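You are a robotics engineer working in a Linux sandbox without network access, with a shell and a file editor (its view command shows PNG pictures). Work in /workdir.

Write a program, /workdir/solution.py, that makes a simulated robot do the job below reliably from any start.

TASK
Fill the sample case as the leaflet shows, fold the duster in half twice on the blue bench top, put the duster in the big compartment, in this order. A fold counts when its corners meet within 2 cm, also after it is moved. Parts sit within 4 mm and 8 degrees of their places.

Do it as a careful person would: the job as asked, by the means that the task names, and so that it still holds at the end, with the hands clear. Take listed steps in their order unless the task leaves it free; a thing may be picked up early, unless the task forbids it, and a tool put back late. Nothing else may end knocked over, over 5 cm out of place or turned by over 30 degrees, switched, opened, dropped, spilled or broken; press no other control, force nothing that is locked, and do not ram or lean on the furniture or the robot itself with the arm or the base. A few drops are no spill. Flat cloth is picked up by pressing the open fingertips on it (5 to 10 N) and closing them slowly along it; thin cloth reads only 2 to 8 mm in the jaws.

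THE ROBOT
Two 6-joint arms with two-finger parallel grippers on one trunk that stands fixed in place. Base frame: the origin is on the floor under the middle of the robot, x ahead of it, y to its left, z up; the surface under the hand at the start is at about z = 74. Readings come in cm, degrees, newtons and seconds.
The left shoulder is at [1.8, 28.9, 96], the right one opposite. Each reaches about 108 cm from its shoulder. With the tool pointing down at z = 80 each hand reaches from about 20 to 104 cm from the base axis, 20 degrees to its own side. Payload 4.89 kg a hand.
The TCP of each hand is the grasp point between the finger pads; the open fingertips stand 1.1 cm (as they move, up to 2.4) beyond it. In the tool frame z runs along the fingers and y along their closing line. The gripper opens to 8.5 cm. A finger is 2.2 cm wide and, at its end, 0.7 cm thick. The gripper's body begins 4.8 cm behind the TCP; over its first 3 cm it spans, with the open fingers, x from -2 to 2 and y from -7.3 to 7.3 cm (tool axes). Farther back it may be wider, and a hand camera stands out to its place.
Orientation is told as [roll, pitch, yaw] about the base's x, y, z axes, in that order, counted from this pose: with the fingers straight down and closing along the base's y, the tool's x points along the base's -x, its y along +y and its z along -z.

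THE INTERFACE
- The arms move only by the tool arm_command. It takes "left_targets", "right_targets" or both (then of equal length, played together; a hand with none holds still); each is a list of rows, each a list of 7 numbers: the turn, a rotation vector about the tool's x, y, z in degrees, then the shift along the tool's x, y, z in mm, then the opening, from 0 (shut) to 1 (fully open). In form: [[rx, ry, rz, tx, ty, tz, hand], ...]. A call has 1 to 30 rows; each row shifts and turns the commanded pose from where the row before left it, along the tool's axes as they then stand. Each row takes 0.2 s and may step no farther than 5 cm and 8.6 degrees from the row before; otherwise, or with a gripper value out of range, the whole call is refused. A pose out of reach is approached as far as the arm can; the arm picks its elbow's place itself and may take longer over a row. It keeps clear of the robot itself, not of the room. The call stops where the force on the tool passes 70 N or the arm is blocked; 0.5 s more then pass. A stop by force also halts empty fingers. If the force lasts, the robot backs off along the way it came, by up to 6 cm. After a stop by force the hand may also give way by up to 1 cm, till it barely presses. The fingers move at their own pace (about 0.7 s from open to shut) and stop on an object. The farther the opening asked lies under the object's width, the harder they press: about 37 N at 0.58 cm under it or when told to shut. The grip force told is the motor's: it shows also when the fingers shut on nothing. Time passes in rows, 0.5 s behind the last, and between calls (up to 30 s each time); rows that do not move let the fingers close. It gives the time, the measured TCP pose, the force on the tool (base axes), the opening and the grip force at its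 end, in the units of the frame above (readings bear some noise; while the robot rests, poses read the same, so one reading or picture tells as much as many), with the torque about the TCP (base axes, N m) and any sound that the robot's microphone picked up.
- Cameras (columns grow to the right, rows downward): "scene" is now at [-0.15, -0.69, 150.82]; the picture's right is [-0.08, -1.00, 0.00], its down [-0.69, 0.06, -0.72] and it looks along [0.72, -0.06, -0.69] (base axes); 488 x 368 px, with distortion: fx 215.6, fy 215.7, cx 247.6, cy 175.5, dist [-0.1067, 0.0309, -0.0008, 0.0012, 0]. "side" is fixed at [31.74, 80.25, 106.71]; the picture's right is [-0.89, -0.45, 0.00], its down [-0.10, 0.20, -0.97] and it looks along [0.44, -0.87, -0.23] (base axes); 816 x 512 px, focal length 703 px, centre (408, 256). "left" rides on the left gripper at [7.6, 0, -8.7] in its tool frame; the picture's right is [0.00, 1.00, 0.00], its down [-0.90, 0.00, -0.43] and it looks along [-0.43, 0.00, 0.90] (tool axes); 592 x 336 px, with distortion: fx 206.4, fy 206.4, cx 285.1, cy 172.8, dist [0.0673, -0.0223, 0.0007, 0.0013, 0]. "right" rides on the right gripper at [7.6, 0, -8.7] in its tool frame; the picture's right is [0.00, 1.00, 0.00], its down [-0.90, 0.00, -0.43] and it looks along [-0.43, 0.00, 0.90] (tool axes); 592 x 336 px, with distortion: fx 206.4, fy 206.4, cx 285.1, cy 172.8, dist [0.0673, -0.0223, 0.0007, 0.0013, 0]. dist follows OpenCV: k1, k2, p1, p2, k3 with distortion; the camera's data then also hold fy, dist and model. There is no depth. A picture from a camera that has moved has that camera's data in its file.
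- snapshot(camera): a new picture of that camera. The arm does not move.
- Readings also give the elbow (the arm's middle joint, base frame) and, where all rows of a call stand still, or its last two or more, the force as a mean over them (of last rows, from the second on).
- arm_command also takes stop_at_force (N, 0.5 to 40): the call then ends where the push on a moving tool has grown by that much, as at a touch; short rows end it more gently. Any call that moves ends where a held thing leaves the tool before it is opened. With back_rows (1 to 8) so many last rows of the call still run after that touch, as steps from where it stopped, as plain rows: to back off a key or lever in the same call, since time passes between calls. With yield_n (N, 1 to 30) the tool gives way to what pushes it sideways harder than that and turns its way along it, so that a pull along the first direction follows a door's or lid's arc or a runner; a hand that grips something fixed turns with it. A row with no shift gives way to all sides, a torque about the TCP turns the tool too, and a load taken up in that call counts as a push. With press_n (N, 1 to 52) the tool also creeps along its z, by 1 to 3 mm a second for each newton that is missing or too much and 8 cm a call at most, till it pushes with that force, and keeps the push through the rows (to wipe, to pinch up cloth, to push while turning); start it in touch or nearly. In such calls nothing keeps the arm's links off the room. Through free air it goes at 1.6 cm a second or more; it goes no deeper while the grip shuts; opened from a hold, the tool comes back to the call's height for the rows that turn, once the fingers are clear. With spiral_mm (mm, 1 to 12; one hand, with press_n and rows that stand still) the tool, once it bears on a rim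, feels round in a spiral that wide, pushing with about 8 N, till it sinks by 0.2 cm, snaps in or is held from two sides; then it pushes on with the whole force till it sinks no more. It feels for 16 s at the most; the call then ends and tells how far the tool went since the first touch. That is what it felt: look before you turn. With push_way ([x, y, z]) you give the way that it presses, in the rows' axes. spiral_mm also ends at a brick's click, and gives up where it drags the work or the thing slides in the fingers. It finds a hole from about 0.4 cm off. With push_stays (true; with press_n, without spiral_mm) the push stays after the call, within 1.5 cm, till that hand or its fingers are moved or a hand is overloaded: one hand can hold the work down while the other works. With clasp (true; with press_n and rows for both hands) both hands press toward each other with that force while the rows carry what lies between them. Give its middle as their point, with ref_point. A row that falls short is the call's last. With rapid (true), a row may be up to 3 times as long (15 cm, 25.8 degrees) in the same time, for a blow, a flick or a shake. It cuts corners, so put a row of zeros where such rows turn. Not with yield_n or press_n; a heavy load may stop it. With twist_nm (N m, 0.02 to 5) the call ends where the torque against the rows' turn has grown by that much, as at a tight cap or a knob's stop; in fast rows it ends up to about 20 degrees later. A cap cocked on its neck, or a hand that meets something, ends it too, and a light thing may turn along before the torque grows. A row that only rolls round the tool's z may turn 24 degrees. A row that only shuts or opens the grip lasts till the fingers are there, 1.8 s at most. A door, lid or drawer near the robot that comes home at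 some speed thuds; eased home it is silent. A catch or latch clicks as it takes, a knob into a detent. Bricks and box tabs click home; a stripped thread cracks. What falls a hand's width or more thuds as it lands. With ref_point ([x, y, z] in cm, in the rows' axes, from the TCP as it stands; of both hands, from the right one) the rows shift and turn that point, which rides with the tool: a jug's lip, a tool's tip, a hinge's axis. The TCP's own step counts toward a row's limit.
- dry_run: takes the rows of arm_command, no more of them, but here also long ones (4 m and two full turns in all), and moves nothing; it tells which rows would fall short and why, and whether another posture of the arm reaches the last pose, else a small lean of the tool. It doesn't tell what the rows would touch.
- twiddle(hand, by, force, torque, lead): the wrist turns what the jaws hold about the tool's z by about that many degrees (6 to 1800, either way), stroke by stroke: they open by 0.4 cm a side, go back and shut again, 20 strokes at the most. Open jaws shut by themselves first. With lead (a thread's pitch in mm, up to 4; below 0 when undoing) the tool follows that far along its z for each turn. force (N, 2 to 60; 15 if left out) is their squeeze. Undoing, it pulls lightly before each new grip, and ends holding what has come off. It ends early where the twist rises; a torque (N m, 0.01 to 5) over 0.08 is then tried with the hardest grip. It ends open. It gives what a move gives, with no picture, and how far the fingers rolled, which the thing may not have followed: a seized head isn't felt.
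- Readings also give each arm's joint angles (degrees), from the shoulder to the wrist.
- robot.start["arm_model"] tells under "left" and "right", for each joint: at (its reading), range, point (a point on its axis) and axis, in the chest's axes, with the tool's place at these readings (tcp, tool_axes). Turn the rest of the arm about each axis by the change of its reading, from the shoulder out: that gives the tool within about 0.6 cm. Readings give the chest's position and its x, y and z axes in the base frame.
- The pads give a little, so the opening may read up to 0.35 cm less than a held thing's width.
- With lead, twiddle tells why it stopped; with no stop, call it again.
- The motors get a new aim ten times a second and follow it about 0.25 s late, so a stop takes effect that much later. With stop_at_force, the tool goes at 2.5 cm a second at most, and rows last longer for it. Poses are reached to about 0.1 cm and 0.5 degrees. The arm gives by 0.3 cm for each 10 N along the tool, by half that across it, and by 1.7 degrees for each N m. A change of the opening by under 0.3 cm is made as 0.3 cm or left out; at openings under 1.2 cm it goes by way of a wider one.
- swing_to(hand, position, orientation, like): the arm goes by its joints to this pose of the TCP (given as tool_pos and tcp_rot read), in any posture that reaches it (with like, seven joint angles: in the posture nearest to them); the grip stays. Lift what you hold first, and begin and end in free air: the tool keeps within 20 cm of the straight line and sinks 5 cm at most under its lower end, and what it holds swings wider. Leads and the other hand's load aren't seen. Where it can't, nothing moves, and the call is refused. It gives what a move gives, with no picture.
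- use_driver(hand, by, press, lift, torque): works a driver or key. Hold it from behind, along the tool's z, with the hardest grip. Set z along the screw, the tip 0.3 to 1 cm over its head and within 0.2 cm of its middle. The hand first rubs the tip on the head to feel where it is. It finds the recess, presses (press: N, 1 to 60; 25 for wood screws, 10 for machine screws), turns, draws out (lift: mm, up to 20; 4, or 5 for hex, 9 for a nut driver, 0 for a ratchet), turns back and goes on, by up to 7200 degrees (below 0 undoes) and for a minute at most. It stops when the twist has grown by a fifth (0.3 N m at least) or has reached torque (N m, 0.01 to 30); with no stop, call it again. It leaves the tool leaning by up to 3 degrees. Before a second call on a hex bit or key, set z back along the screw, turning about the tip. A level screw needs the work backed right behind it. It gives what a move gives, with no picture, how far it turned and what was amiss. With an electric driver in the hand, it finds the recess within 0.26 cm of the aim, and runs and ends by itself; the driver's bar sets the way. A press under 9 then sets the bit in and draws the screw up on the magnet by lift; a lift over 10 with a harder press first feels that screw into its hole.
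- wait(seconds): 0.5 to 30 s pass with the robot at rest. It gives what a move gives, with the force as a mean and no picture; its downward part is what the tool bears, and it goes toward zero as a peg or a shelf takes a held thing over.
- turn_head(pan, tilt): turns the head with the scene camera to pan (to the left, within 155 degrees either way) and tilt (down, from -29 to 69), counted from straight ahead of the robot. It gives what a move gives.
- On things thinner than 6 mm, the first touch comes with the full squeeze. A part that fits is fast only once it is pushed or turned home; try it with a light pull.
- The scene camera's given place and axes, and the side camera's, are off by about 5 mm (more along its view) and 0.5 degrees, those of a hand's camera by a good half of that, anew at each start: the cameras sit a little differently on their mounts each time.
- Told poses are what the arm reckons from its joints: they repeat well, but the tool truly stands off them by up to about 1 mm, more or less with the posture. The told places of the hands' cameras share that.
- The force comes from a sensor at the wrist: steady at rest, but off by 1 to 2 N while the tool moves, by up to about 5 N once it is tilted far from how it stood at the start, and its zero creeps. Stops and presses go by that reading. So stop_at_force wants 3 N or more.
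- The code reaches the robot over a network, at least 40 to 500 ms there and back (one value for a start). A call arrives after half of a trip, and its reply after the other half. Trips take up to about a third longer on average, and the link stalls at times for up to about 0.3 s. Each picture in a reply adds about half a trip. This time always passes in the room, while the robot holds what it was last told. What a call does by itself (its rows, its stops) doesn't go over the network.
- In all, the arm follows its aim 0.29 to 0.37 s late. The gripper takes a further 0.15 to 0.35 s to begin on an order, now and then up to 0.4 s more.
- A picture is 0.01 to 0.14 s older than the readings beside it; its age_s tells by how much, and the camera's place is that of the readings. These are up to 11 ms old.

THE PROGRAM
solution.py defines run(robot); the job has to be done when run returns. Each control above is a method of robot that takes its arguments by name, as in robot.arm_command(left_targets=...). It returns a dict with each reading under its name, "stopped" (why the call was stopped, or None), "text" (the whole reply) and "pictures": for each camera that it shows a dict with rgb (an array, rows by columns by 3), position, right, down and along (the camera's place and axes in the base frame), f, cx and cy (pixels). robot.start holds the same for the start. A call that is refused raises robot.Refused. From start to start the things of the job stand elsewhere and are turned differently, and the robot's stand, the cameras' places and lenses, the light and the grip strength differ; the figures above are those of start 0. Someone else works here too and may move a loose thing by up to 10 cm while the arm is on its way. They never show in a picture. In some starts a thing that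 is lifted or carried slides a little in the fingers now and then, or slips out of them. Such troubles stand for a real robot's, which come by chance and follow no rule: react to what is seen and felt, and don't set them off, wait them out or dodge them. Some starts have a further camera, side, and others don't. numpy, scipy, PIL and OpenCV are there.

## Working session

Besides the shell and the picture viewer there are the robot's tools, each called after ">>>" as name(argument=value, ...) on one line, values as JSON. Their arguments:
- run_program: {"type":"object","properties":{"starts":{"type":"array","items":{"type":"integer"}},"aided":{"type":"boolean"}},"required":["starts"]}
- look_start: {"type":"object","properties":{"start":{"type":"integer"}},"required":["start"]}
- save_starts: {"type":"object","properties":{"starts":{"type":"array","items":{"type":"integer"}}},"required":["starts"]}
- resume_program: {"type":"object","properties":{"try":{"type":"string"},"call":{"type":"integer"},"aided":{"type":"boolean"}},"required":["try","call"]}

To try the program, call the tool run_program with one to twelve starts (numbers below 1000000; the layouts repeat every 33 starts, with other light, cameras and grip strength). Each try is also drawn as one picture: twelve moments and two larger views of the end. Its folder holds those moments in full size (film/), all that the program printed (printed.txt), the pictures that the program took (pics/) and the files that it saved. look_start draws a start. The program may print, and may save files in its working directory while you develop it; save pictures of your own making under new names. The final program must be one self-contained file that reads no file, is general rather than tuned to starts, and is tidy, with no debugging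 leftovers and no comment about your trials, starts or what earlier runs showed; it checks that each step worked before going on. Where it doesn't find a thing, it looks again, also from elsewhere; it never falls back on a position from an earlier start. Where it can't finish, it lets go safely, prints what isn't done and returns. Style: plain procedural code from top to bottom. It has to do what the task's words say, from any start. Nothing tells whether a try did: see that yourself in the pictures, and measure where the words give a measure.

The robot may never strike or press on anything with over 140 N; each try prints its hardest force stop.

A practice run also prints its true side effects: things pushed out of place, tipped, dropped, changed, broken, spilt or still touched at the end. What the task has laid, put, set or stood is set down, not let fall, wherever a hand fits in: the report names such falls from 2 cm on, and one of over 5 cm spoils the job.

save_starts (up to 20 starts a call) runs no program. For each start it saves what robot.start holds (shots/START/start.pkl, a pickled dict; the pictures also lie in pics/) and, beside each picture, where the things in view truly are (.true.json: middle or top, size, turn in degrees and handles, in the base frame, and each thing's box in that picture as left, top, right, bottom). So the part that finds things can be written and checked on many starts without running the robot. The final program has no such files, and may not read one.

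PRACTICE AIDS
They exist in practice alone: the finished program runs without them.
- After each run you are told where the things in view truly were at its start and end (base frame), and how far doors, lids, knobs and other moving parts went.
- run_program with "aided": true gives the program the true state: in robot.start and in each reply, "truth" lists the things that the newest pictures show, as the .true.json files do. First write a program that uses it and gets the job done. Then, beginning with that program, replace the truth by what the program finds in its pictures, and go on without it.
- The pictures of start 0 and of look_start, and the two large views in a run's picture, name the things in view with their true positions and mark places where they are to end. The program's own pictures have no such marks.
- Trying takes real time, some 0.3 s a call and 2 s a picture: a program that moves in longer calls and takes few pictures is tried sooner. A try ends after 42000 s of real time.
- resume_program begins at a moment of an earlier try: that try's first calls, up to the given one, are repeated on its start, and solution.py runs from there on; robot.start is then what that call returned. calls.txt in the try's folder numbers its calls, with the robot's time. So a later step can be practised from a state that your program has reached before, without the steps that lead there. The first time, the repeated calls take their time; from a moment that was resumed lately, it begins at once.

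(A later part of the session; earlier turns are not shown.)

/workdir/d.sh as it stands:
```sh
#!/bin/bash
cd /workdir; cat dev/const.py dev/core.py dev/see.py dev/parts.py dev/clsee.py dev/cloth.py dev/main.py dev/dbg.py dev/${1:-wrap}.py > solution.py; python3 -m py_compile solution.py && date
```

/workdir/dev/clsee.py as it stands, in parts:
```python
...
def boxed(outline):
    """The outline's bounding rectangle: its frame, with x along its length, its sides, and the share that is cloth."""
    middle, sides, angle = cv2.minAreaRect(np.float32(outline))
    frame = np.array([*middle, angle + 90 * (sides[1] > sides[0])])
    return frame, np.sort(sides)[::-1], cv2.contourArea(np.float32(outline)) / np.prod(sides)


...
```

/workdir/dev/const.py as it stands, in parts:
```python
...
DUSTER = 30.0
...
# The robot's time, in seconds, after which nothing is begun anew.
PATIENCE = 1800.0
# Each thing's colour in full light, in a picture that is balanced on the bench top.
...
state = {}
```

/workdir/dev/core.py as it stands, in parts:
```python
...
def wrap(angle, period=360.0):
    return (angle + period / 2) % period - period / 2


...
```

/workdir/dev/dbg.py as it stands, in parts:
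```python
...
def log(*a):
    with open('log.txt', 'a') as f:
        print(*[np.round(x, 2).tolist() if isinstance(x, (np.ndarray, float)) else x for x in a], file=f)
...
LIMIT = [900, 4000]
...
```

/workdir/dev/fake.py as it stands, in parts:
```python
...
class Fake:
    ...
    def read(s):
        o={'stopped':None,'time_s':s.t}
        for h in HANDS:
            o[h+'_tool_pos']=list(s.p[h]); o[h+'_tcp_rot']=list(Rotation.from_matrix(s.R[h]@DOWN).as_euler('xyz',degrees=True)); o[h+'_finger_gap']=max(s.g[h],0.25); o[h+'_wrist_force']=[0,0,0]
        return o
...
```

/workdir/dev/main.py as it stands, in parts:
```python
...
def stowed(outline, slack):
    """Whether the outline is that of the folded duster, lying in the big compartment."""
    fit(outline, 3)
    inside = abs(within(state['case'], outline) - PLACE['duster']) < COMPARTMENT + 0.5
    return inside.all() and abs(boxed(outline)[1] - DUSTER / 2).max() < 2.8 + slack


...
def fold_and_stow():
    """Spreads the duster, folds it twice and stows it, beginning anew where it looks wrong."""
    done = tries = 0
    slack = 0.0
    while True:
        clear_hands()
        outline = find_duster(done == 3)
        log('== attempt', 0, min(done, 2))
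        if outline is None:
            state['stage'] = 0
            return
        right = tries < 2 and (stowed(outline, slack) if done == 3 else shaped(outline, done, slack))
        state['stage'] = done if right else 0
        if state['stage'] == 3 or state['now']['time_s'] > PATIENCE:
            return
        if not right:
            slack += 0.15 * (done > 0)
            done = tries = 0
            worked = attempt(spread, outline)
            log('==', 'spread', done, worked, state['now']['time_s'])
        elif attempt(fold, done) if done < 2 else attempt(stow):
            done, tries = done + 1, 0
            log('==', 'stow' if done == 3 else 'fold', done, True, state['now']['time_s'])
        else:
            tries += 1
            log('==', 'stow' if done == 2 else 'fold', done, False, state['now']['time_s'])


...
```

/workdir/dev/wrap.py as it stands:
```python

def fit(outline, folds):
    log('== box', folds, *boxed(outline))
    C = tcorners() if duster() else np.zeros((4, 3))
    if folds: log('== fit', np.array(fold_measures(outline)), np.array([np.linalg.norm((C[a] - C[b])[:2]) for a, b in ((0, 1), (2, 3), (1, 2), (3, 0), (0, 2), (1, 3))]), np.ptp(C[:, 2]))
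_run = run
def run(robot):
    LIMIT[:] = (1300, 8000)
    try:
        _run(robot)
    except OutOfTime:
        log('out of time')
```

```bash
cd /workdir && grep -n -A22 "^taken #396" runs/020_start121/log.txt | cut -c1-330; echo; grep -B12 -A2 "left the tool" runs/020_start102/log.txt runs/020_start122/log.txt runs/020_start101/log.txt | cut -d- -f2- | cut -c1-300 | grep -v "^head"; cat dev/t34.py
```

```text
334:taken #396 t 730.7 real 4656 l [55.5, -16.0, 75.6, -102.0, 57.3, -24.5] F [-0.8, 0.3, 8.1] gap 0.2 r [55.6, -42.6, 75.8, 100.3, 52.3, 23.1] F [1.8, 3.8, 9.9] gap 0.2  ([[55.7, -15.1, 75.5], [55.8, -43.6, 75.6], [84.6, -43.7, 74.9], [84.2, -15.3, 74.6]], 0.97, 75.6)
335-brought #398 t 734.9 real 4703 l [51.8, -16.0, 106.3, -89.9, 0.6, -20.0] F [0.2, 1.2, -0.6] gap 0.2 r [51.9, -42.7, 106.4, 90.1, 0.2, 19.8] F [-0.2, -0.2, 1.4] gap 0.2  ([[51.7, -15.0, 106.1], [51.8, -43.6, 106.1], [51.2, -43.2, 76.7], [51.1, -15.5, 77.1]], 0.12, 106.1)
336-brought #399 t 739.1 real 4756 l [81.7, -16.2, 87.1, -90.6, 2.5, -20.3] F [-0.9, 0.6, 0.0] gap 0.2 r [81.9, -42.7, 87.0, 90.1, -0.1, 20.0] F [-0.7, -0.6, 1.9] gap 0.16  ([[81.7, -15.3, 86.9], [81.9, -43.7, 86.8], [61.6, -44.1, 74.1], [62.5, -15.7, 75.0]], 0.71, 86.9)
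337-brought #400 t 742.5 real 4795 l [68.8, -16.1, 85.6, -93.2, 17.2, -20.2] F [-0.4, 0.5, 0.3] gap 0.2 r [68.9, -42.6, 85.6, 93.0, 16.9, 20.5] F [-1.0, 1.5, 0.6] gap 0.16  ([[68.8, -15.2, 85.4], [68.9, -43.6, 85.4], [61.6, -44.1, 74.1], [62.5, -15.7, 75.0]], 0.5, 85.4)
338-below #402 t 742.5 real 4809  ([[68.8, -15.2, 85.4], [68.9, -43.6, 85.4], [61.6, -44.1, 74.1], [62.5, -15.7, 75.0]], 0.5, 85.4)
339-   below ([64.8, -14.6], 137, 0.04) ([61.5, -44.0], 92, 1.0)
340-brought #404 t 747.1 real 4856 l [51.8, -16.2, 106.1, -89.7, 0.3, -19.9] F [0.4, 0.8, -0.2] gap 0.2 r [51.9, -42.7, 106.1, 89.9, 0.5, 20.0] F [-0.5, -0.1, 0.9] gap 0.16  ([[51.8, -15.3, 105.9], [51.9, -43.7, 105.9], [47.7, -43.6, 76.6], [46.9, -15.6, 77.4]], 0.24, 105.9)
341-brought #405 t 751.3 real 4907 l [81.9, -16.1, 87.3, -90.6, 2.9, -20.1] F [0.2, 1.2, 0.0] gap 0.2 r [81.9, -42.6, 87.1, 89.8, -0.1, 19.7] F [-0.8, -0.1, 1.2] gap 0.16  ([[81.8, -15.2, 87.1], [81.9, -43.6, 86.9], [61.8, -43.8, 74.1], [62.8, -15.4, 75.0]], 0.71, 87.1)
342-brought #406 t 753.8 real 4932 l [68.7, -16.1, 85.7, -93.2, 17.1, -20.3] F [-0.5, 0.4, 0.7] gap 0.2 r [68.7, -42.7, 85.7, 93.5, 16.8, 20.8] F [-0.8, 1.1, 0.5] gap 0.16  ([[68.7, -15.2, 85.6], [68.7, -43.7, 85.4], [61.7, -43.8, 74.1], [62.8, -15.4, 75.0]], 0.52, 85.6)
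343-below #408 t 753.8 real 4944  ([[68.8, -15.2, 85.5], [68.8, -43.7, 85.4], [61.7, -43.8, 74.1], [62.8, -15.4, 75.0]], 0.52, 85.5)
344-   below ([65.5, -14.2], 142, -0.34) ([61.6, -43.8], 92, 1.0)
345-== fold 0 False 753.8
346-brought #409 t 759.1 real 4989 l [75.0, -16.1, 82.2, -89.9, 0.2, -19.8] F [-0.8, 1.2, -0.3] gap 0.2 r [75.0, -42.8, 82.2, 89.7, 0.4, 20.0] F [-0.4, -0.1, 1.2] gap 0.16  ([[75.0, -15.1, 82.0], [75.0, -43.8, 82.0], [62.5, -43.8, 74.1], [64.3, -15.4, 75.1]], 0.51, 82.0)
347-released #412 t 763.5 real 5019 l [75.0, -13.4, 87.2, -89.9, 0.3, -19.8] F [-1.0, 1.1, -0.6] gap 4.49 r [75.0, -45.4, 87.3, 89.7, 0.5, 20.0] F [-0.6, 0.7, 0.8] gap 4.45  ([[72.7, -15.3, 74.5], [73.9, -44.0, 75.5], [62.5, -43.8, 74.1], [64.3, -15.4, 75.1]], 0.51, 75.8)
348-look #416 t 774.9 real 5043 r [72.2, -26.5, 106.6, 0.2, -0.2, 0.1] F [-0.1, -0.5, -0.4] gap 8.46  ([[72.7, -15.3, 74.5], [73.9, -44.0, 75.5], [62.5, -43.8, 74.1], [64.3, -15.4, 75.1]], 0.51, 75.8)
349-== attempt 0 0
350-== box 0 [70.36, -29.39, 88.21] [30.57, 14.88] 0.95
351-pinched #420 t 784.4 real 5096 r [68.9, -18.0, 81.2, -3.5, -0.2, 0.1] F [0.2, 0.0, -0.2] gap 0.23  ([[72.4, -15.7, 79.6], [73.9, -43.4, 75.5], [62.4, -43.3, 74.1], [65.1, -16.1, 79.6]], 0.46, 80.1)
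352-   side True
353-brought #422 t 789.5 real 5142 r [52.0, -24.4, 116.4, -90.2, 0.1, 0.1] F [0.1, -0.5, -0.6] gap 0.27  ([[55.8, -29.1, 94.9], [46.4, -24.9, 80.6], [49.8, -20.9, 87.2], [52.8, -20.0, 114.4]], 0.14, 115.3)
354-   most 34
355-brought #423 t 793.2 real 5172 r [70.0, -24.3, 82.3, -89.5, 0.0, 0.0] F [-0.7, -0.6, 0.3] gap 0.27  ([[55.5, -31.3, 67.2], [57.0, -20.1, 55.0], [58.5, -20.2, 60.7], [71.1, -20.0, 80.6]], 0.23, 81.1)
356-head #424 t 793.2 real 5175  ([[55.4, -31.3, 67.3], [55.3, -20.3, 55.2], [58.0, -20.2, 60.7], [71.1, -20.0, 80.6]], 0.23, 81.1)

brought #388 t 719.9 real 4413 r [69.9, -34.5, 82.2, -90.1, -0.2, 24.8] F [-1.9, 0.8, -0.8] gap 0.49 l [70.1, -8.5, 81.9, -90.3, -0.1, -39.9] F [-0.7, 0.0, -1.1] gap 0.19  ([[70.2, -10.2, 82.9], [73.1, -16.9, 76.5], [68.7, -40.0, 75.9], [66.8, -22.9, 74.4]], 0.2, 83.0)
   excess 12 -9.71
brought #391 t 724.0 real 4464 r [52.0, -34.5, 107.1, -90.2, 0.4, 25.1] F [-2.1, 0.5, -1.7] gap 0.49 l [52.0, -8.5, 106.8, -89.9, 0.2, -39.8] F [-0.9, 0.9, -0.6] gap 0.19  ([[52.1, -10.3, 107.9], [54.7, -17.0, 100.5], [50.8, -40.0, 100.8], [52.2, -23.0, 96.5]], 0.16, 107.9)
brought #392 t 726.6 real 4496 r [61.0, -34.4, 82.2, -90.0, 0.1, 25.1] F [-2.9, 0.3, -1.4] gap 0.49 l [61.1, -8.4, 81.8, -90.0, 0.1, -40.3] F [-1.1, 1.1, -0.7] gap 0.19  ([[61.1, -10.1, 82.9], [63.8, -16.9, 76.3], [59.9, -39.9, 75.9], [57.5, -23.2, 74.7]], 0.2, 83.0)
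   excess 3 0.13
released #396 t 732.2 real 4562 r [61.0, -37.9, 86.9, -90.0, 0.2, 25.1] F [-2.0, 0.6, -0.9] gap 4.48  ([[61.1, -10.2, 82.9], [66.1, -17.0, 75.0], [59.4, -38.9, 75.1], [57.8, -23.0, 74.9]], 0.28, 82.9)
   tail [54.02, -20.04] angle 106 inward 13 [17.2, 6.8] depth 3.53
scooped #399 t 741.4 real 4641 r [57.8, -19.9, 77.9, 95.8, 59.2, 11.7] F [0.3, -0.1, 0.2] gap 6.56  ([[61.1, -10.2, 82.9], [66.1, -17.0, 75.0], [59.4, -39.0, 75.1], [58.1, -23.0, 75.6]], 0.28, 82.9)
taken #400 t 744.9 real 4677 r [55.6, -19.9, 75.6, 95.9, 59.8, 11.8] F [2.0, -0.1, 7.8] gap 0.49  ([[61.1, -10.2, 82.9], [65.8, -16.9, 74.8], [59.5, -38.9, 75.1], [57.5, -23.0, 74.8]], 0.28, 82.9)
runs/020_start102/log.txt:   stopped: stopped in row 11 (left hand): the held thing left the tool
brought #402 t 749.7 real 4743 l [52.5, -8.6, 106.3, -90.5, 0.6, -39.9] F [-1.0, 0.2, -0.9] gap 0.0 r [52.5, -34.5, 106.3, 90.5, 0.7, 40.1] F [-3.1, 0.8, -1.3] gap 0.27 stopped in row 11 (l ([[48.8, -34.7, 91.2], [51.6, -30.7, 96.7], [57.8, -37.2, 77.6], [54.5, -25.8, 74.0]], 0.12, 107.0)
== spread 0 False 749.7
-
brought #438 t 818.7 real 5370 r [52.1, -37.4, 107.2, 89.9, -0.1, 25.0] F [-2.1, 0.9, -1.4] gap 1.0 l [52.1, -5.7, 106.9, -90.2, -0.2, -40.0] F [-0.8, -0.6, -1.6] gap 0.19  ([[50.4, -39.3, 106.4], [51.4, -14.6, 97.6], [52.2, -6.6, 108.2], [48.3, -15.7, 95.6]], 0.34, 108.2)
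brought #439 t 822.4 real 5414 r [65.3, -37.2, 82.3, 90.2, 0.1, 25.1] F [-2.5, 0.4, -1.0] gap 1.0 l [65.2, -5.7, 81.8, -89.8, 0.0, -39.9] F [-0.6, 0.9, -0.7] gap 0.19  ([[64.4, -39.4, 81.9], [59.9, -13.6, 74.2], [65.3, -6.5, 83.2], [57.9, -14.8, 75.1]], 0.43, 83.2)
   excess 7.27 2.77
brought #441 t 824.0 real 5435 r [67.4, -37.2, 82.2, 90.2, 0.1, 25.1] F [-1.4, 0.0, -0.6] gap 1.0 l [67.4, -5.7, 81.9, -89.8, 0.0, -39.9] F [-0.5, 1.1, -1.2] gap 0.19  ([[66.5, -39.3, 81.8], [62.2, -13.6, 74.2], [67.5, -6.5, 83.2], [60.0, -14.8, 74.8]], 0.43, 83.2)
   excess 9.35 0.25
released #445 t 829.6 real 5496 r [67.4, -40.6, 86.8, 90.1, 0.2, 25.1] F [-2.1, 0.2, -1.9] gap 4.51  ([[66.9, -41.8, 75.5], [62.2, -13.6, 74.2], [67.5, -6.6, 83.2], [60.0, -14.7, 74.8]], 0.45, 83.2)
   tail [54.19, -13.65] angle 92 inward -35 [5.4, 11.6] depth 3.36
scooped #448 t 835.3 real 5560 r [57.9, -15.3, 77.9, 95.7, 59.1, 12.1] F [0.2, -0.1, 1.1] gap 6.51  ([[66.9, -41.8, 75.5], [62.2, -13.6, 74.2], [67.5, -6.5, 83.2], [60.0, -14.7, 74.8]], 0.46, 83.2)
taken #449 t 838.8 real 5606 r [55.7, -15.4, 75.4, 95.7, 59.2, 12.2] F [1.6, -0.2, 3.9] gap 0.27  ([[66.9, -41.7, 75.5], [62.0, -13.5, 74.2], [67.5, -6.5, 83.2], [60.1, -14.8, 75.4]], 0.46, 83.2)
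runs/020_start102/log.txt:   stopped: stopped in row 11 (right hand): the held thing left the tool
brought #451 t 842.8 real 5670 l [54.5, -7.0, 104.4, -91.4, 2.7, -40.1] F [-0.9, 1.3, -0.2] gap 0.19 r [54.4, -32.9, 104.4, 91.2, 3.2, 40.0] F [-2.8, 0.8, -0.9] gap 0.0 stopped in row 11 (r ([[62.5, -18.3, 74.1], [50.9, -11.8, 78.2], [54.5, -7.7, 105.5], [51.1, -5.8, 77.8]], 0.15, 105.5)
== spread 0 False 842.8
-
brought #317 t 521.8 real 2902 r [52.1, -21.6, 107.2, -89.8, 0.0, 25.0] F [0.6, -0.5, 0.1] gap 0.28 l [52.2, -4.6, 106.9, -90.2, -0.1, -40.2] F [0.0, -0.8, 0.5] gap 0.28  ([[52.2, -26.6, 97.9], [47.7, -11.9, 104.9], [47.4, -11.9, 99.8], [44.9, -14.5, 95.3]], 0.18, 108.5)
brought #318 t 524.5 real 2942 r [62.4, -21.6, 82.1, -90.3, -0.1, 25.0] F [0.2, -0.7, 0.0] gap 0.28 l [62.4, -4.6, 81.8, -89.8, -0.2, -40.1] F [-0.3, -0.6, 0.7] gap 0.28  ([[60.1, -27.4, 74.1], [57.1, -10.8, 79.8], [56.9, -11.8, 75.2], [53.5, -14.6, 71.7]], 0.21, 83.4)
   excess 4.32 2.46
brought #320 t 525.8 real 2965 r [64.3, -21.6, 82.2, -90.3, 0.0, 25.0] F [0.5, -0.5, 0.3] gap 0.28 l [64.3, -4.7, 81.9, -90.0, 0.4, -40.0] F [-0.4, -0.9, 0.6] gap 0.28  ([[62.1, -27.4, 74.1], [58.9, -10.7, 79.6], [58.9, -11.9, 75.2], [54.9, -15.0, 72.7]], 0.21, 83.5)
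   excess 6.17 0.66
released #324 t 529.8 real 3023 r [64.2, -25.0, 86.9, -90.2, 0.1, 25.0] F [0.6, -0.6, -0.1] gap 4.52  ([[60.3, -27.6, 74.1], [58.9, -10.0, 78.9], [58.6, -11.6, 75.2], [54.6, -14.8, 72.7]], 0.26, 82.1)
   tail [53.18, -14.44] angle 67 inward -2 [10.8, 6.4] depth 4.42
scooped #327 t 538.8 real 3134 r [57.8, -14.9, 77.8, 96.0, 59.3, 12.3] F [1.0, -2.6, 2.1] gap 6.52  ([[60.3, -27.6, 74.1], [58.9, -10.0, 78.9], [58.6, -11.6, 75.2], [54.7, -14.9, 76.2]], 0.26, 82.1)
taken #328 t 542.1 real 3175 r [55.7, -15.0, 75.4, 96.0, 59.3, 12.2] F [1.7, -2.5, 5.3] gap 0.16  ([[60.3, -27.6, 74.1], [58.9, -10.4, 78.8], [58.7, -11.5, 75.0], [54.5, -14.8, 76.1]], 0.26, 82.1)
runs/020_start122/log.txt:   stopped: stopped in row 10 (left hand): the held thing left the tool
brought #330 t 546.0 real 3220 l [56.8, 0.4, 101.8, -92.4, 5.4, -39.8] F [-0.3, -0.5, 0.4] gap 0.0 r [56.7, -25.3, 101.8, 92.3, 5.6, 40.1] F [1.3, -0.9, 0.6] gap 0.16 stopped in row 10 (l ([[59.3, -31.8, 74.8], [60.3, -18.9, 74.1], [50.7, -26.1, 77.6], [56.6, -25.6, 103.0]], 0.22, 103.0)
== spread 0 False 546.0
-
brought #315 t 526.1 real 2947 l [56.8, 41.8, 107.2, -89.6, 0.2, -24.9] F [1.0, -1.5, 0.5] gap 0.23 r [56.8, 11.6, 106.8, 90.0, 0.1, 40.0] F [-0.7, 2.1, -0.1] gap 0.16  ([[55.3, 13.7, 108.5], [58.3, 22.9, 85.9], [52.9, 34.5, 104.4], [60.7, 27.6, 104.3]], 0.18, 108.5)
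   most 29
brought #316 t 529.2 real 2992 l [74.9, 41.9, 82.1, -90.1, -0.1, -24.9] F [0.9, -1.7, 0.3] gap 0.23 r [74.8, 11.6, 81.8, 89.8, 0.2, 40.1] F [-0.7, 1.9, -0.8] gap 0.16  ([[73.3, 13.7, 83.4], [61.1, 24.9, 73.3], [70.9, 34.6, 79.4], [78.5, 27.8, 79.2]], 0.29, 83.4)
   excess 12 -0.83
released #320 t 534.8 real 3076 l [74.9, 45.3, 86.9, -90.1, -0.1, -25.2] F [1.5, -0.3, 0.5] gap 4.52  ([[73.4, 14.1, 83.7], [60.9, 24.6, 73.2], [72.8, 32.0, 76.0], [80.9, 25.9, 74.9]], 0.34, 83.7)
   tail [59.42, 23.88] angle 75 inward 5 [12.6, 11.2] depth 2.93
scooped #323 t 540.3 real 3154 l [62.6, 24.4, 77.8, -95.6, 59.3, -11.7] F [1.0, -0.8, 1.9] gap 6.51  ([[73.4, 14.1, 83.7], [60.9, 24.6, 75.2], [72.8, 32.0, 76.0], [80.9, 25.9, 74.9]], 0.34, 83.7)
taken #324 t 543.8 real 3199 l [60.5, 24.5, 75.4, -95.6, 59.6, -11.7] F [2.0, -1.0, 6.2] gap 0.2  ([[73.4, 14.1, 83.7], [60.7, 24.6, 75.3], [72.8, 32.0, 76.0], [80.8, 25.9, 74.8]], 0.34, 83.7)
brought #326 t 547.9 real 3254 l [56.8, 39.2, 106.9, -90.0, 0.1, -41.4] F [0.1, -32.4, -0.6] gap 0.2 r [56.6, 14.8, 106.9, 89.9, 0.2, 41.8] F [1.0, 31.7, 0.2] gap 0.2  ([[55.2, 17.0, 108.3], [56.8, 38.8, 106.6], [50.8, 38.5, 77.7], [62.0, 17.2, 79.9]], 0.13, 108.5)
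   most 29
runs/020_start101/log.txt:   stopped: stopped in row 7 (left hand): the held thing left the tool
brought #327 t 550.2 real 3275 l [61.9, 41.9, 88.2, -90.1, -0.4, -38.6] F [1.1, -0.4, 1.0] gap 0.0 r [62.0, 12.2, 88.2, 90.2, -0.2, 38.5] F [-0.6, 1.0, -0.4] gap 0.16 stopped in row 7 (le ([[60.9, 15.2, 90.1], [52.1, 12.7, 65.5], [63.4, 16.1, 49.3], [59.8, 22.2, 61.5]], 0.1, 90.1)
== spread 0 False 550.2
exec(open('/workdir/dev/off.py').read())
ims=[]
for r,n in [a.split(':') for a in sys.argv[1:]]:
    d=shot(r,int(n)); state['front']=d['front']; ims.append(draw_cloth(d,44,0.11,r[9:]+':'+n)[:400,:400])
cv2.imwrite('tmp/a.png',mont(ims,4))
```

```bash
cd /workdir && for f in runs/01[4-9]_*/log.txt runs/020_*/log.txt; do grep -A1 "left the tool" $f | grep -v "^--" | grep -v "stopped:" | sed "s#^#$(dirname $f | cut -c6-) #" | cut -c1-210; done; grep -l "dropped" runs/*/printed.txt | head; ls runs/020_start100 | grep -v pkl
```

```text
017_start7 brought #205 t 479.6 real 3967 l [58.6, 36.8, 99.5, -93.4, 6.6, -39.9] F [-2.3, -3.1, -1.9] gap 0.24 r [58.4, 9.5, 100.2, 92.8, 8.3, 40.4] F [0.2, 1.9, 1.3] gap 0.0 stopped in row 9 (ri ([[58.9, 34.2
018_start33    outcome lost
018_start33 brought #286 t 487.4 real 2341 l [57.7, 47.6, 92.6, -94.2, 23.8, -31.0] F [-0.4, -1.5, 1.3] gap 0.22 r [60.0, 26.0, 94.5, 92.4, 5.8, 40.1] F [-0.8, -1.3, 0.1] gap 0.0 stopped in row 5 (ri ([[62.2, 5
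018_start34    outcome lost
018_start34    dipped [-0.03, -0.0] [0.9, -0.3, 0.6]
018_start36    outcome lost
018_start36    outcome lost
018_start36    case [83.38, 12.35, 266.69] 1.0 [0.01, -0.02, 0.01, 0.0, 0.02, -0.0]
018_start38    outcome lost
018_start44    outcome lost
018_start44 brought #373 t 615.2 real 3741 l [59.1, -12.6, 99.2, -93.5, 8.0, -40.3] F [0.2, 0.0, 0.6] gap 0.0 r [59.0, -37.9, 99.1, 93.6, 8.5, 39.9] F [0.6, 0.9, -0.7] gap 0.32 stopped in row 9 (le ([[60.5, -39
019_start74 brought #59 t 112.2 real 1016 l [51.4, 48.7, 94.1, -90.0, -0.1, -38.9] F [-0.4, 0.6, -0.7] gap 0.17 r [51.4, 20.9, 94.1, 90.0, 0.1, 39.0] F [0.7, 1.1, -1.9] gap 0.0 stopped in row 4 (ri ([[56.0, 54.
020_start100    outcome lost
020_start101 brought #327 t 550.2 real 3275 l [61.9, 41.9, 88.2, -90.1, -0.4, -38.6] F [1.1, -0.4, 1.0] gap 0.0 r [62.0, 12.2, 88.2, 90.2, -0.2, 38.5] F [-0.6, 1.0, -0.4] gap 0.16 stopped in row 7 (le ([[60.9, 
020_start102 brought #402 t 749.7 real 4743 l [52.5, -8.6, 106.3, -90.5, 0.6, -39.9] F [-1.0, 0.2, -0.9] gap 0.0 r [52.5, -34.5, 106.3, 90.5, 0.7, 40.1] F [-3.1, 0.8, -1.3] gap 0.27 stopped in row 11 (l ([[48.8
020_start102 brought #451 t 842.8 real 5670 l [54.5, -7.0, 104.4, -91.4, 2.7, -40.1] F [-0.9, 1.3, -0.2] gap 0.19 r [54.4, -32.9, 104.4, 91.2, 3.2, 40.0] F [-2.8, 0.8, -0.9] gap 0.0 stopped in row 11 (r ([[62.5
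020_start122 brought #330 t 546.0 real 3220 l [56.8, 0.4, 101.8, -92.4, 5.4, -39.8] F [-0.3, -0.5, 0.4] gap 0.0 r [56.7, -25.3, 101.8, 92.3, 5.6, 40.1] F [1.3, -0.9, 0.6] gap 0.16 stopped in row 10 (l ([[59.3, 
020_start125    outcome lost
calls.txt
film
film.png
log.txt
pics
printed.txt
solution.py
```

View /workdir/runs/020_start114/film.png

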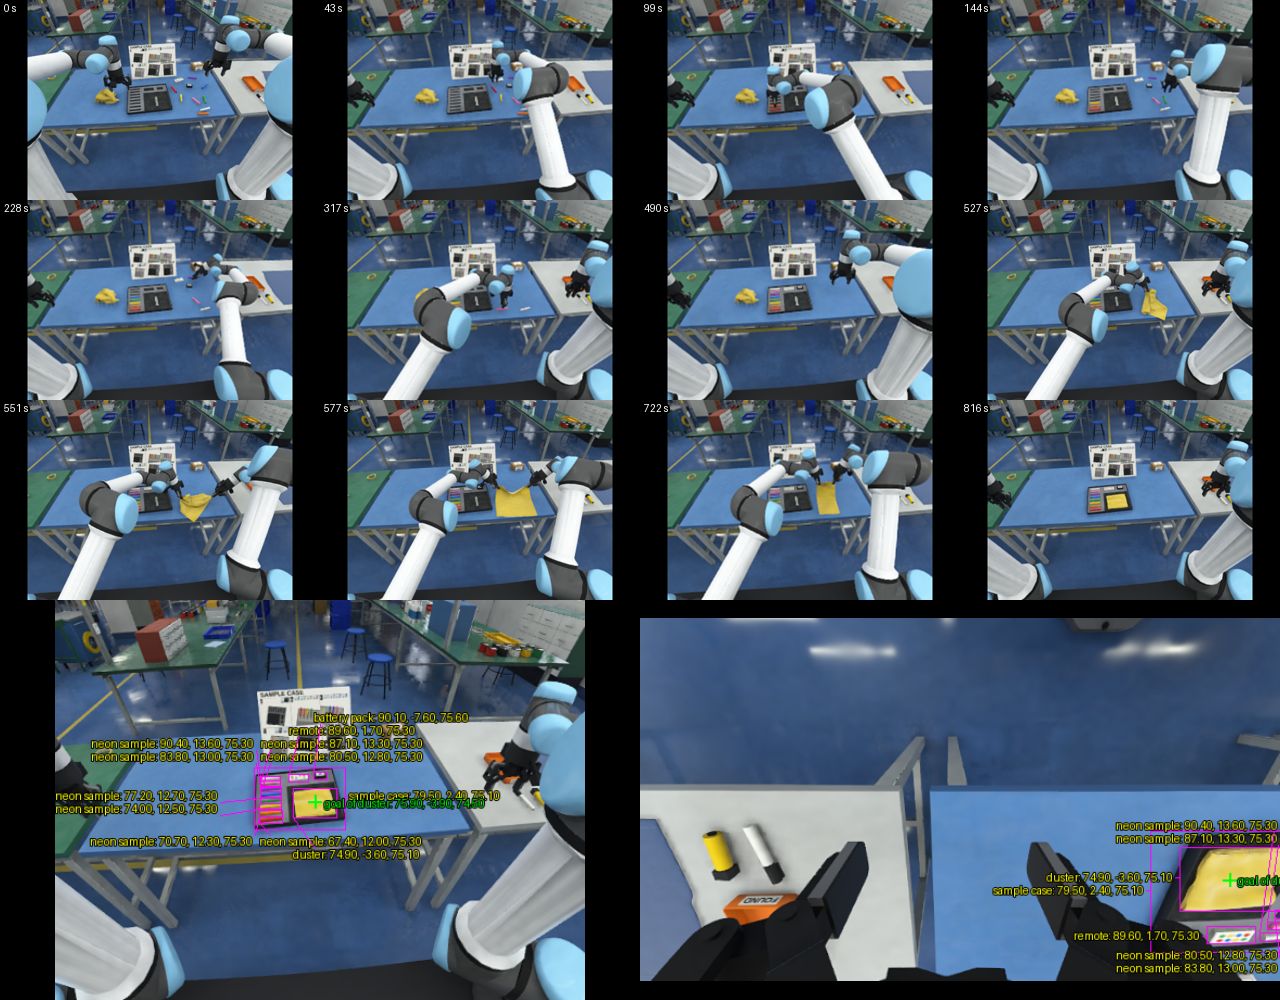

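```bash
cd /workdir && ls shots | wc -l; ls shots/0 shots/0/pics 2>/dev/null; python3 - <<'EOF'
import json,glob
f=sorted(glob.glob('shots/0/**/*scene*.true.json',recursive=True))[0]
d=json.load(open(f))
for t in (d if isinstance(d,list) else d.get('things',d)): print(json.dumps(t)[:420])
EOF
ls tmp | head -80
```

```text
33
shots/0:
pics
start.pkl

shots/0/pics:
000_left.json
000_left.png
000_left.true.json
000_right.json
000_right.png
000_right.true.json
000_scene.json
000_scene.png
000_scene.true.json
000_side.json
000_side.png
000_side.true.json
{"name": "sample case", "centre": [81.7, 0.9, 75.1], "size": [29.0, 33.0, 2.2], "yaw": 165.0, "tilt": 0, "foot_top_z": [74.0, 76.2], "box": [193, 148, 267, 196]}
{"name": "neon sample", "centre": [98.4, -38.3, 74.8], "size": [1.2, 8.0, 1.5], "yaw": -103.0, "tilt": 0, "foot_top_z": [74.0, 75.5], "box": [297, 142, 300, 153]}
{"name": "neon sample", "centre": [71.1, -30.1, 74.8], "size": [1.2, 8.0, 1.5], "yaw": -85.0, "tilt": 0, "foot_top_z": [74.0, 75.5], "box": [292, 175, 300, 188]}
{"name": "neon sample", "centre": [68.4, -22.5, 74.8], "size": [1.2, 8.0, 1.5], "yaw": -107.0, "tilt": 0, "foot_top_z": [74.0, 75.5], "box": [280, 179, 284, 194]}
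{"name": "neon sample", "centre": [67.7, -35.6, 74.8], "size": [1.2, 8.0, 1.5], "yaw": -75.0, "tilt": 0, "foot_top_z": [74.0, 75.5], "box": [303, 179, 314, 193]}
{"name": "neon sample", "centre": [77.1, -41.9, 74.8], "size": [1.2, 8.0, 1.5], "yaw": 101.0, "tilt": 0, "foot_top_z": [74.0, 75.5], "box": [311, 165, 320, 178]}
{"name": "neon sample", "centre": [86.5, -34.9, 74.8], "size": [1.2, 8.0, 1.5], "yaw": -86.0, "tilt": 0, "foot_top_z": [74.0, 75.5], "box": [294, 155, 301, 167]}
{"name": "neon sample", "centre": [81.4, -21.8, 74.8], "size": [1.2, 8.0, 1.5], "yaw": -87.0, "tilt": 0, "foot_top_z": [74.0, 75.5], "box": [273, 163, 279, 175]}
{"name": "neon sample", "centre": [68.2, -42.1, 74.8], "size": [1.2, 8.0, 1.5], "yaw": 48.0, "tilt": 0, "foot_top_z": [74.0, 75.5], "box": [316, 178, 325, 191]}
{"name": "remote", "centre": [99.2, -26.6, 74.8], "size": [3.4, 8.0, 1.7], "yaw": 173.0, "tilt": 0, "foot_top_z": [74.0, 75.7], "box": [272, 144, 285, 151]}
{"name": "battery pack", "centre": [83.9, -28.3, 75.1], "size": [3.0, 5.0, 2.2], "yaw": 105.0, "tilt": 0, "foot_top_z": [74.0, 76.2], "box": [282, 160, 292, 169]}
{"name": "duster", "centre": [82.5, 32.8, 76.4], "corners": [[91.5, 28.5, 74.5], [83.6, 42.7, 75.2], [78.6, 42.4, 76.4], [83.4, 22.0, 74.1]], "top_z": 82.3, "own_corners": [[78.6, 42.4, 76.4], [83.4, 36.8, 74.1], [91.5, 28.5, 74.5], [81.4, 40.2, 76.4]], "lies_open": 0.2, "box": [151, 156, 192, 180]}
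{"name": "blue bench top", "top": [94.0, 10.0, 74.0], "size": [134.0, 66.0], "yaw": -90.0}
{"name": "big compartment", "top": [87.2, 5.7, 74.5], "size": [19.6, 19.6], "yaw": 165.0}
a.png
a.py
b.png
inhand.pkl
k.py
near.pkl
oh.py
patch.py
```

```bash
cd /workdir && cat > dev/t37.py <<'EOF'
import glob,pickle,numpy as np,cv2,sys
# zoom on the leaflet in the side pictures of several layouts
ims=[]
for s in range(33):
    fs=glob.glob(f'shots/{s}/pics/000_side.png')
    if fs: ims.append((s,cv2.imread(fs[0])))
print([s for s,_ in ims])
cv2.imwrite('tmp/a.png',np.vstack([np.hstack([i for _,i in ims[k:k+2]]) for k in (0,2)]))
EOF
python3 dev/t37.py; ls runs/020_start114/*.pkl | head -30
```

```text
[0, 1, 2, 3, 4, 5, 6, 7, 8, 9, 10, 11, 12, 13, 14, 15, 16, 17, 18, 19, 20, 21, 22, 23, 24, 25, 26, 27, 28, 29, 30, 31, 32]
runs/020_start114/s003_right.pkl
runs/020_start114/s006_left.pkl
runs/020_start114/s008_left.pkl
runs/020_start114/s010_left.pkl
runs/020_start114/s013_right.pkl
runs/020_start114/s015_right.pkl
runs/020_start114/s017_right.pkl
runs/020_start114/s019_right.pkl
runs/020_start114/s027_right.pkl
runs/020_start114/s036_right.pkl
runs/020_start114/s038_right.pkl
runs/020_start114/s046_right.pkl
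runs/020_start114/s055_right.pkl
runs/020_start114/s057_right.pkl
runs/020_start114/s065_right.pkl
runs/020_start114/s074_right.pkl
runs/020_start114/s076_right.pkl
runs/020_start114/s084_right.pkl
runs/020_start114/s093_right.pkl
runs/020_start114/s095_right.pkl
runs/020_start114/s103_right.pkl
runs/020_start114/s112_right.pkl
runs/020_start114/s114_right.pkl
runs/020_start114/s116_right.pkl
runs/020_start114/s118_right.pkl
runs/020_start114/s131_right.pkl
runs/020_start114/s139_right.pkl
runs/020_start114/s148_right.pkl
runs/020_start114/s150_right.pkl
runs/020_start114/s152_right.pkl
```

View /workdir/tmp/a.png

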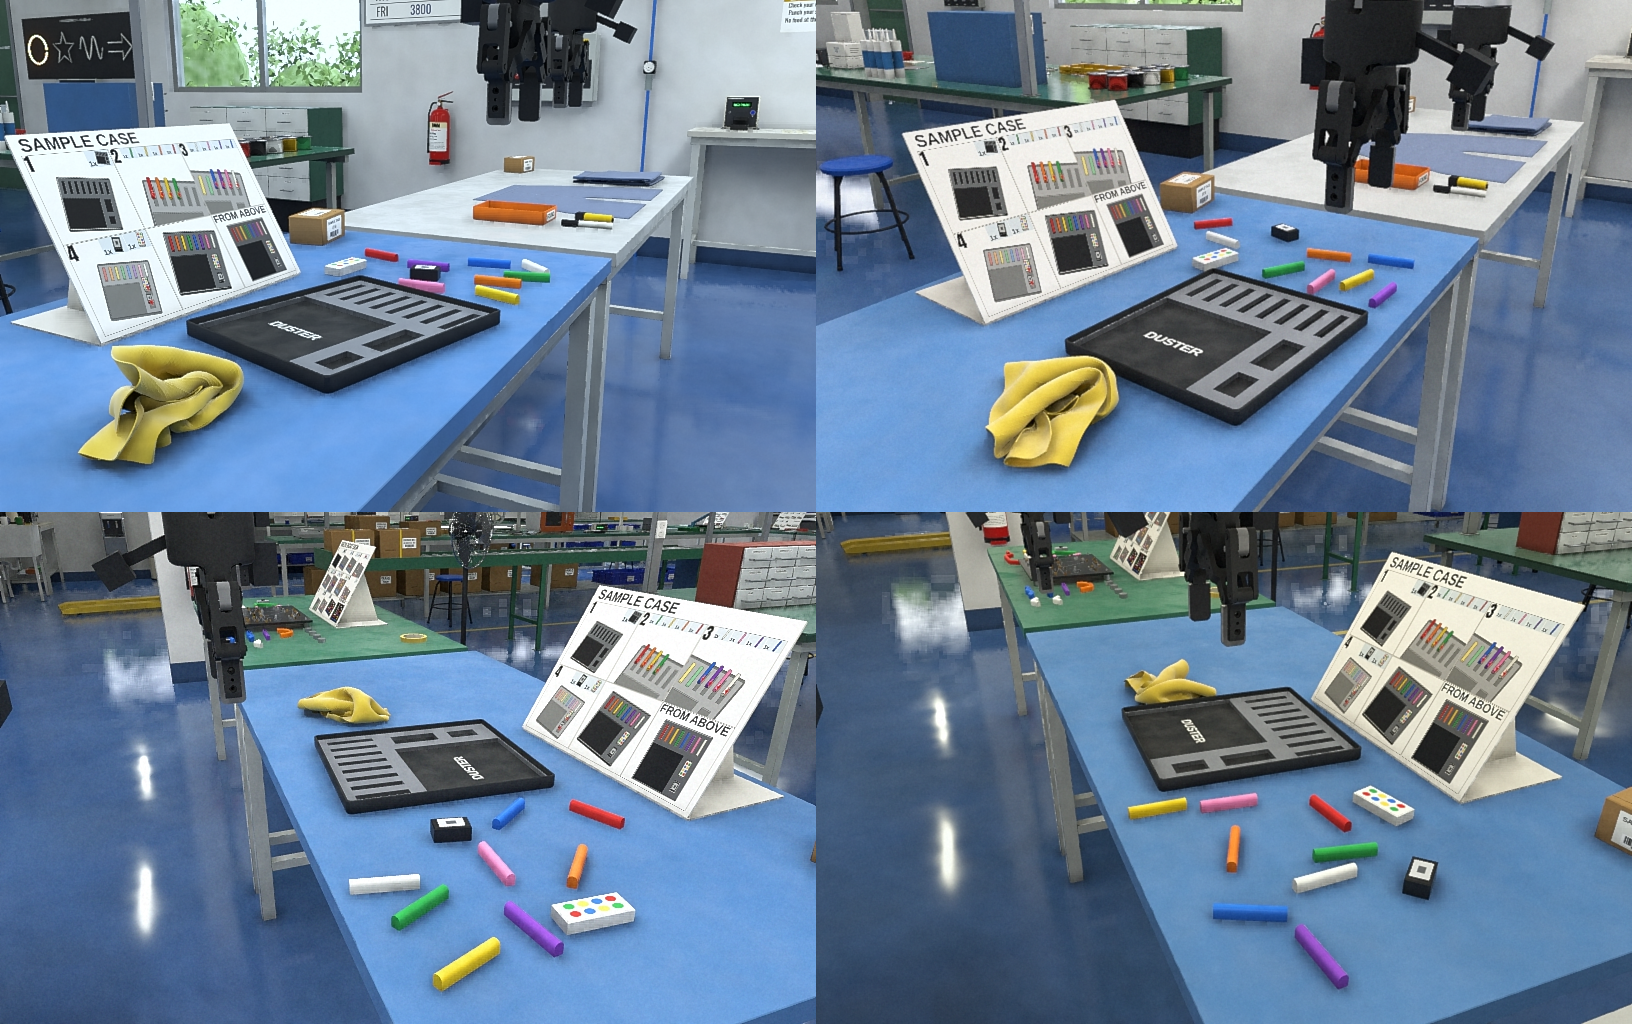

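```bash
cd /workdir && python3 - <<'EOF'
p='dev/main.py'; s=open(p).read()
s=s.replace("""    return inside.all() and abs(boxed(outline)[1] - DUSTER / 2).max() < 2.8 + slack
""","""    # Lying higher than the bench, it looks a little larger.
    return inside.all() and abs(boxed(outline)[1] / 1.03 - DUSTER / 2).max() < 1.1 + slack
""")
s=s.replace("""        if state['stage'] == 3 or state['now']['time_s'] > PATIENCE:
            return
""","""        if state['stage'] == 3 or (not right and state['now']['time_s'] > PATIENCE):
            return
""")
open(p,'w').write(s)
p='dev/const.py'; s=open(p).read()
s=s.replace("PATIENCE = 1800.0","PATIENCE = 2000.0"); open(p,'w').write(s)
s=open('dev/wrap.py').read()
s=s.replace("(1300, 8000)","(1500, 9500)")
s+='''
_stowed = stowed
def stowed(outline, slack):
    ok = _stowed(outline, slack)
    log('== stowed', ok)
    if not state.get('forced'):
        state['forced'] = True
        LIMIT[0] = state['now']['time_s'] + 150
        return False
    return ok
'''
open('dev/wrap3.py','w').write(s)
EOF
./d.sh wrap3; python3 chk.py
```

```text
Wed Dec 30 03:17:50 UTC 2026
undefined set()
unused {'init'}
longest line 319 lines 1668
```

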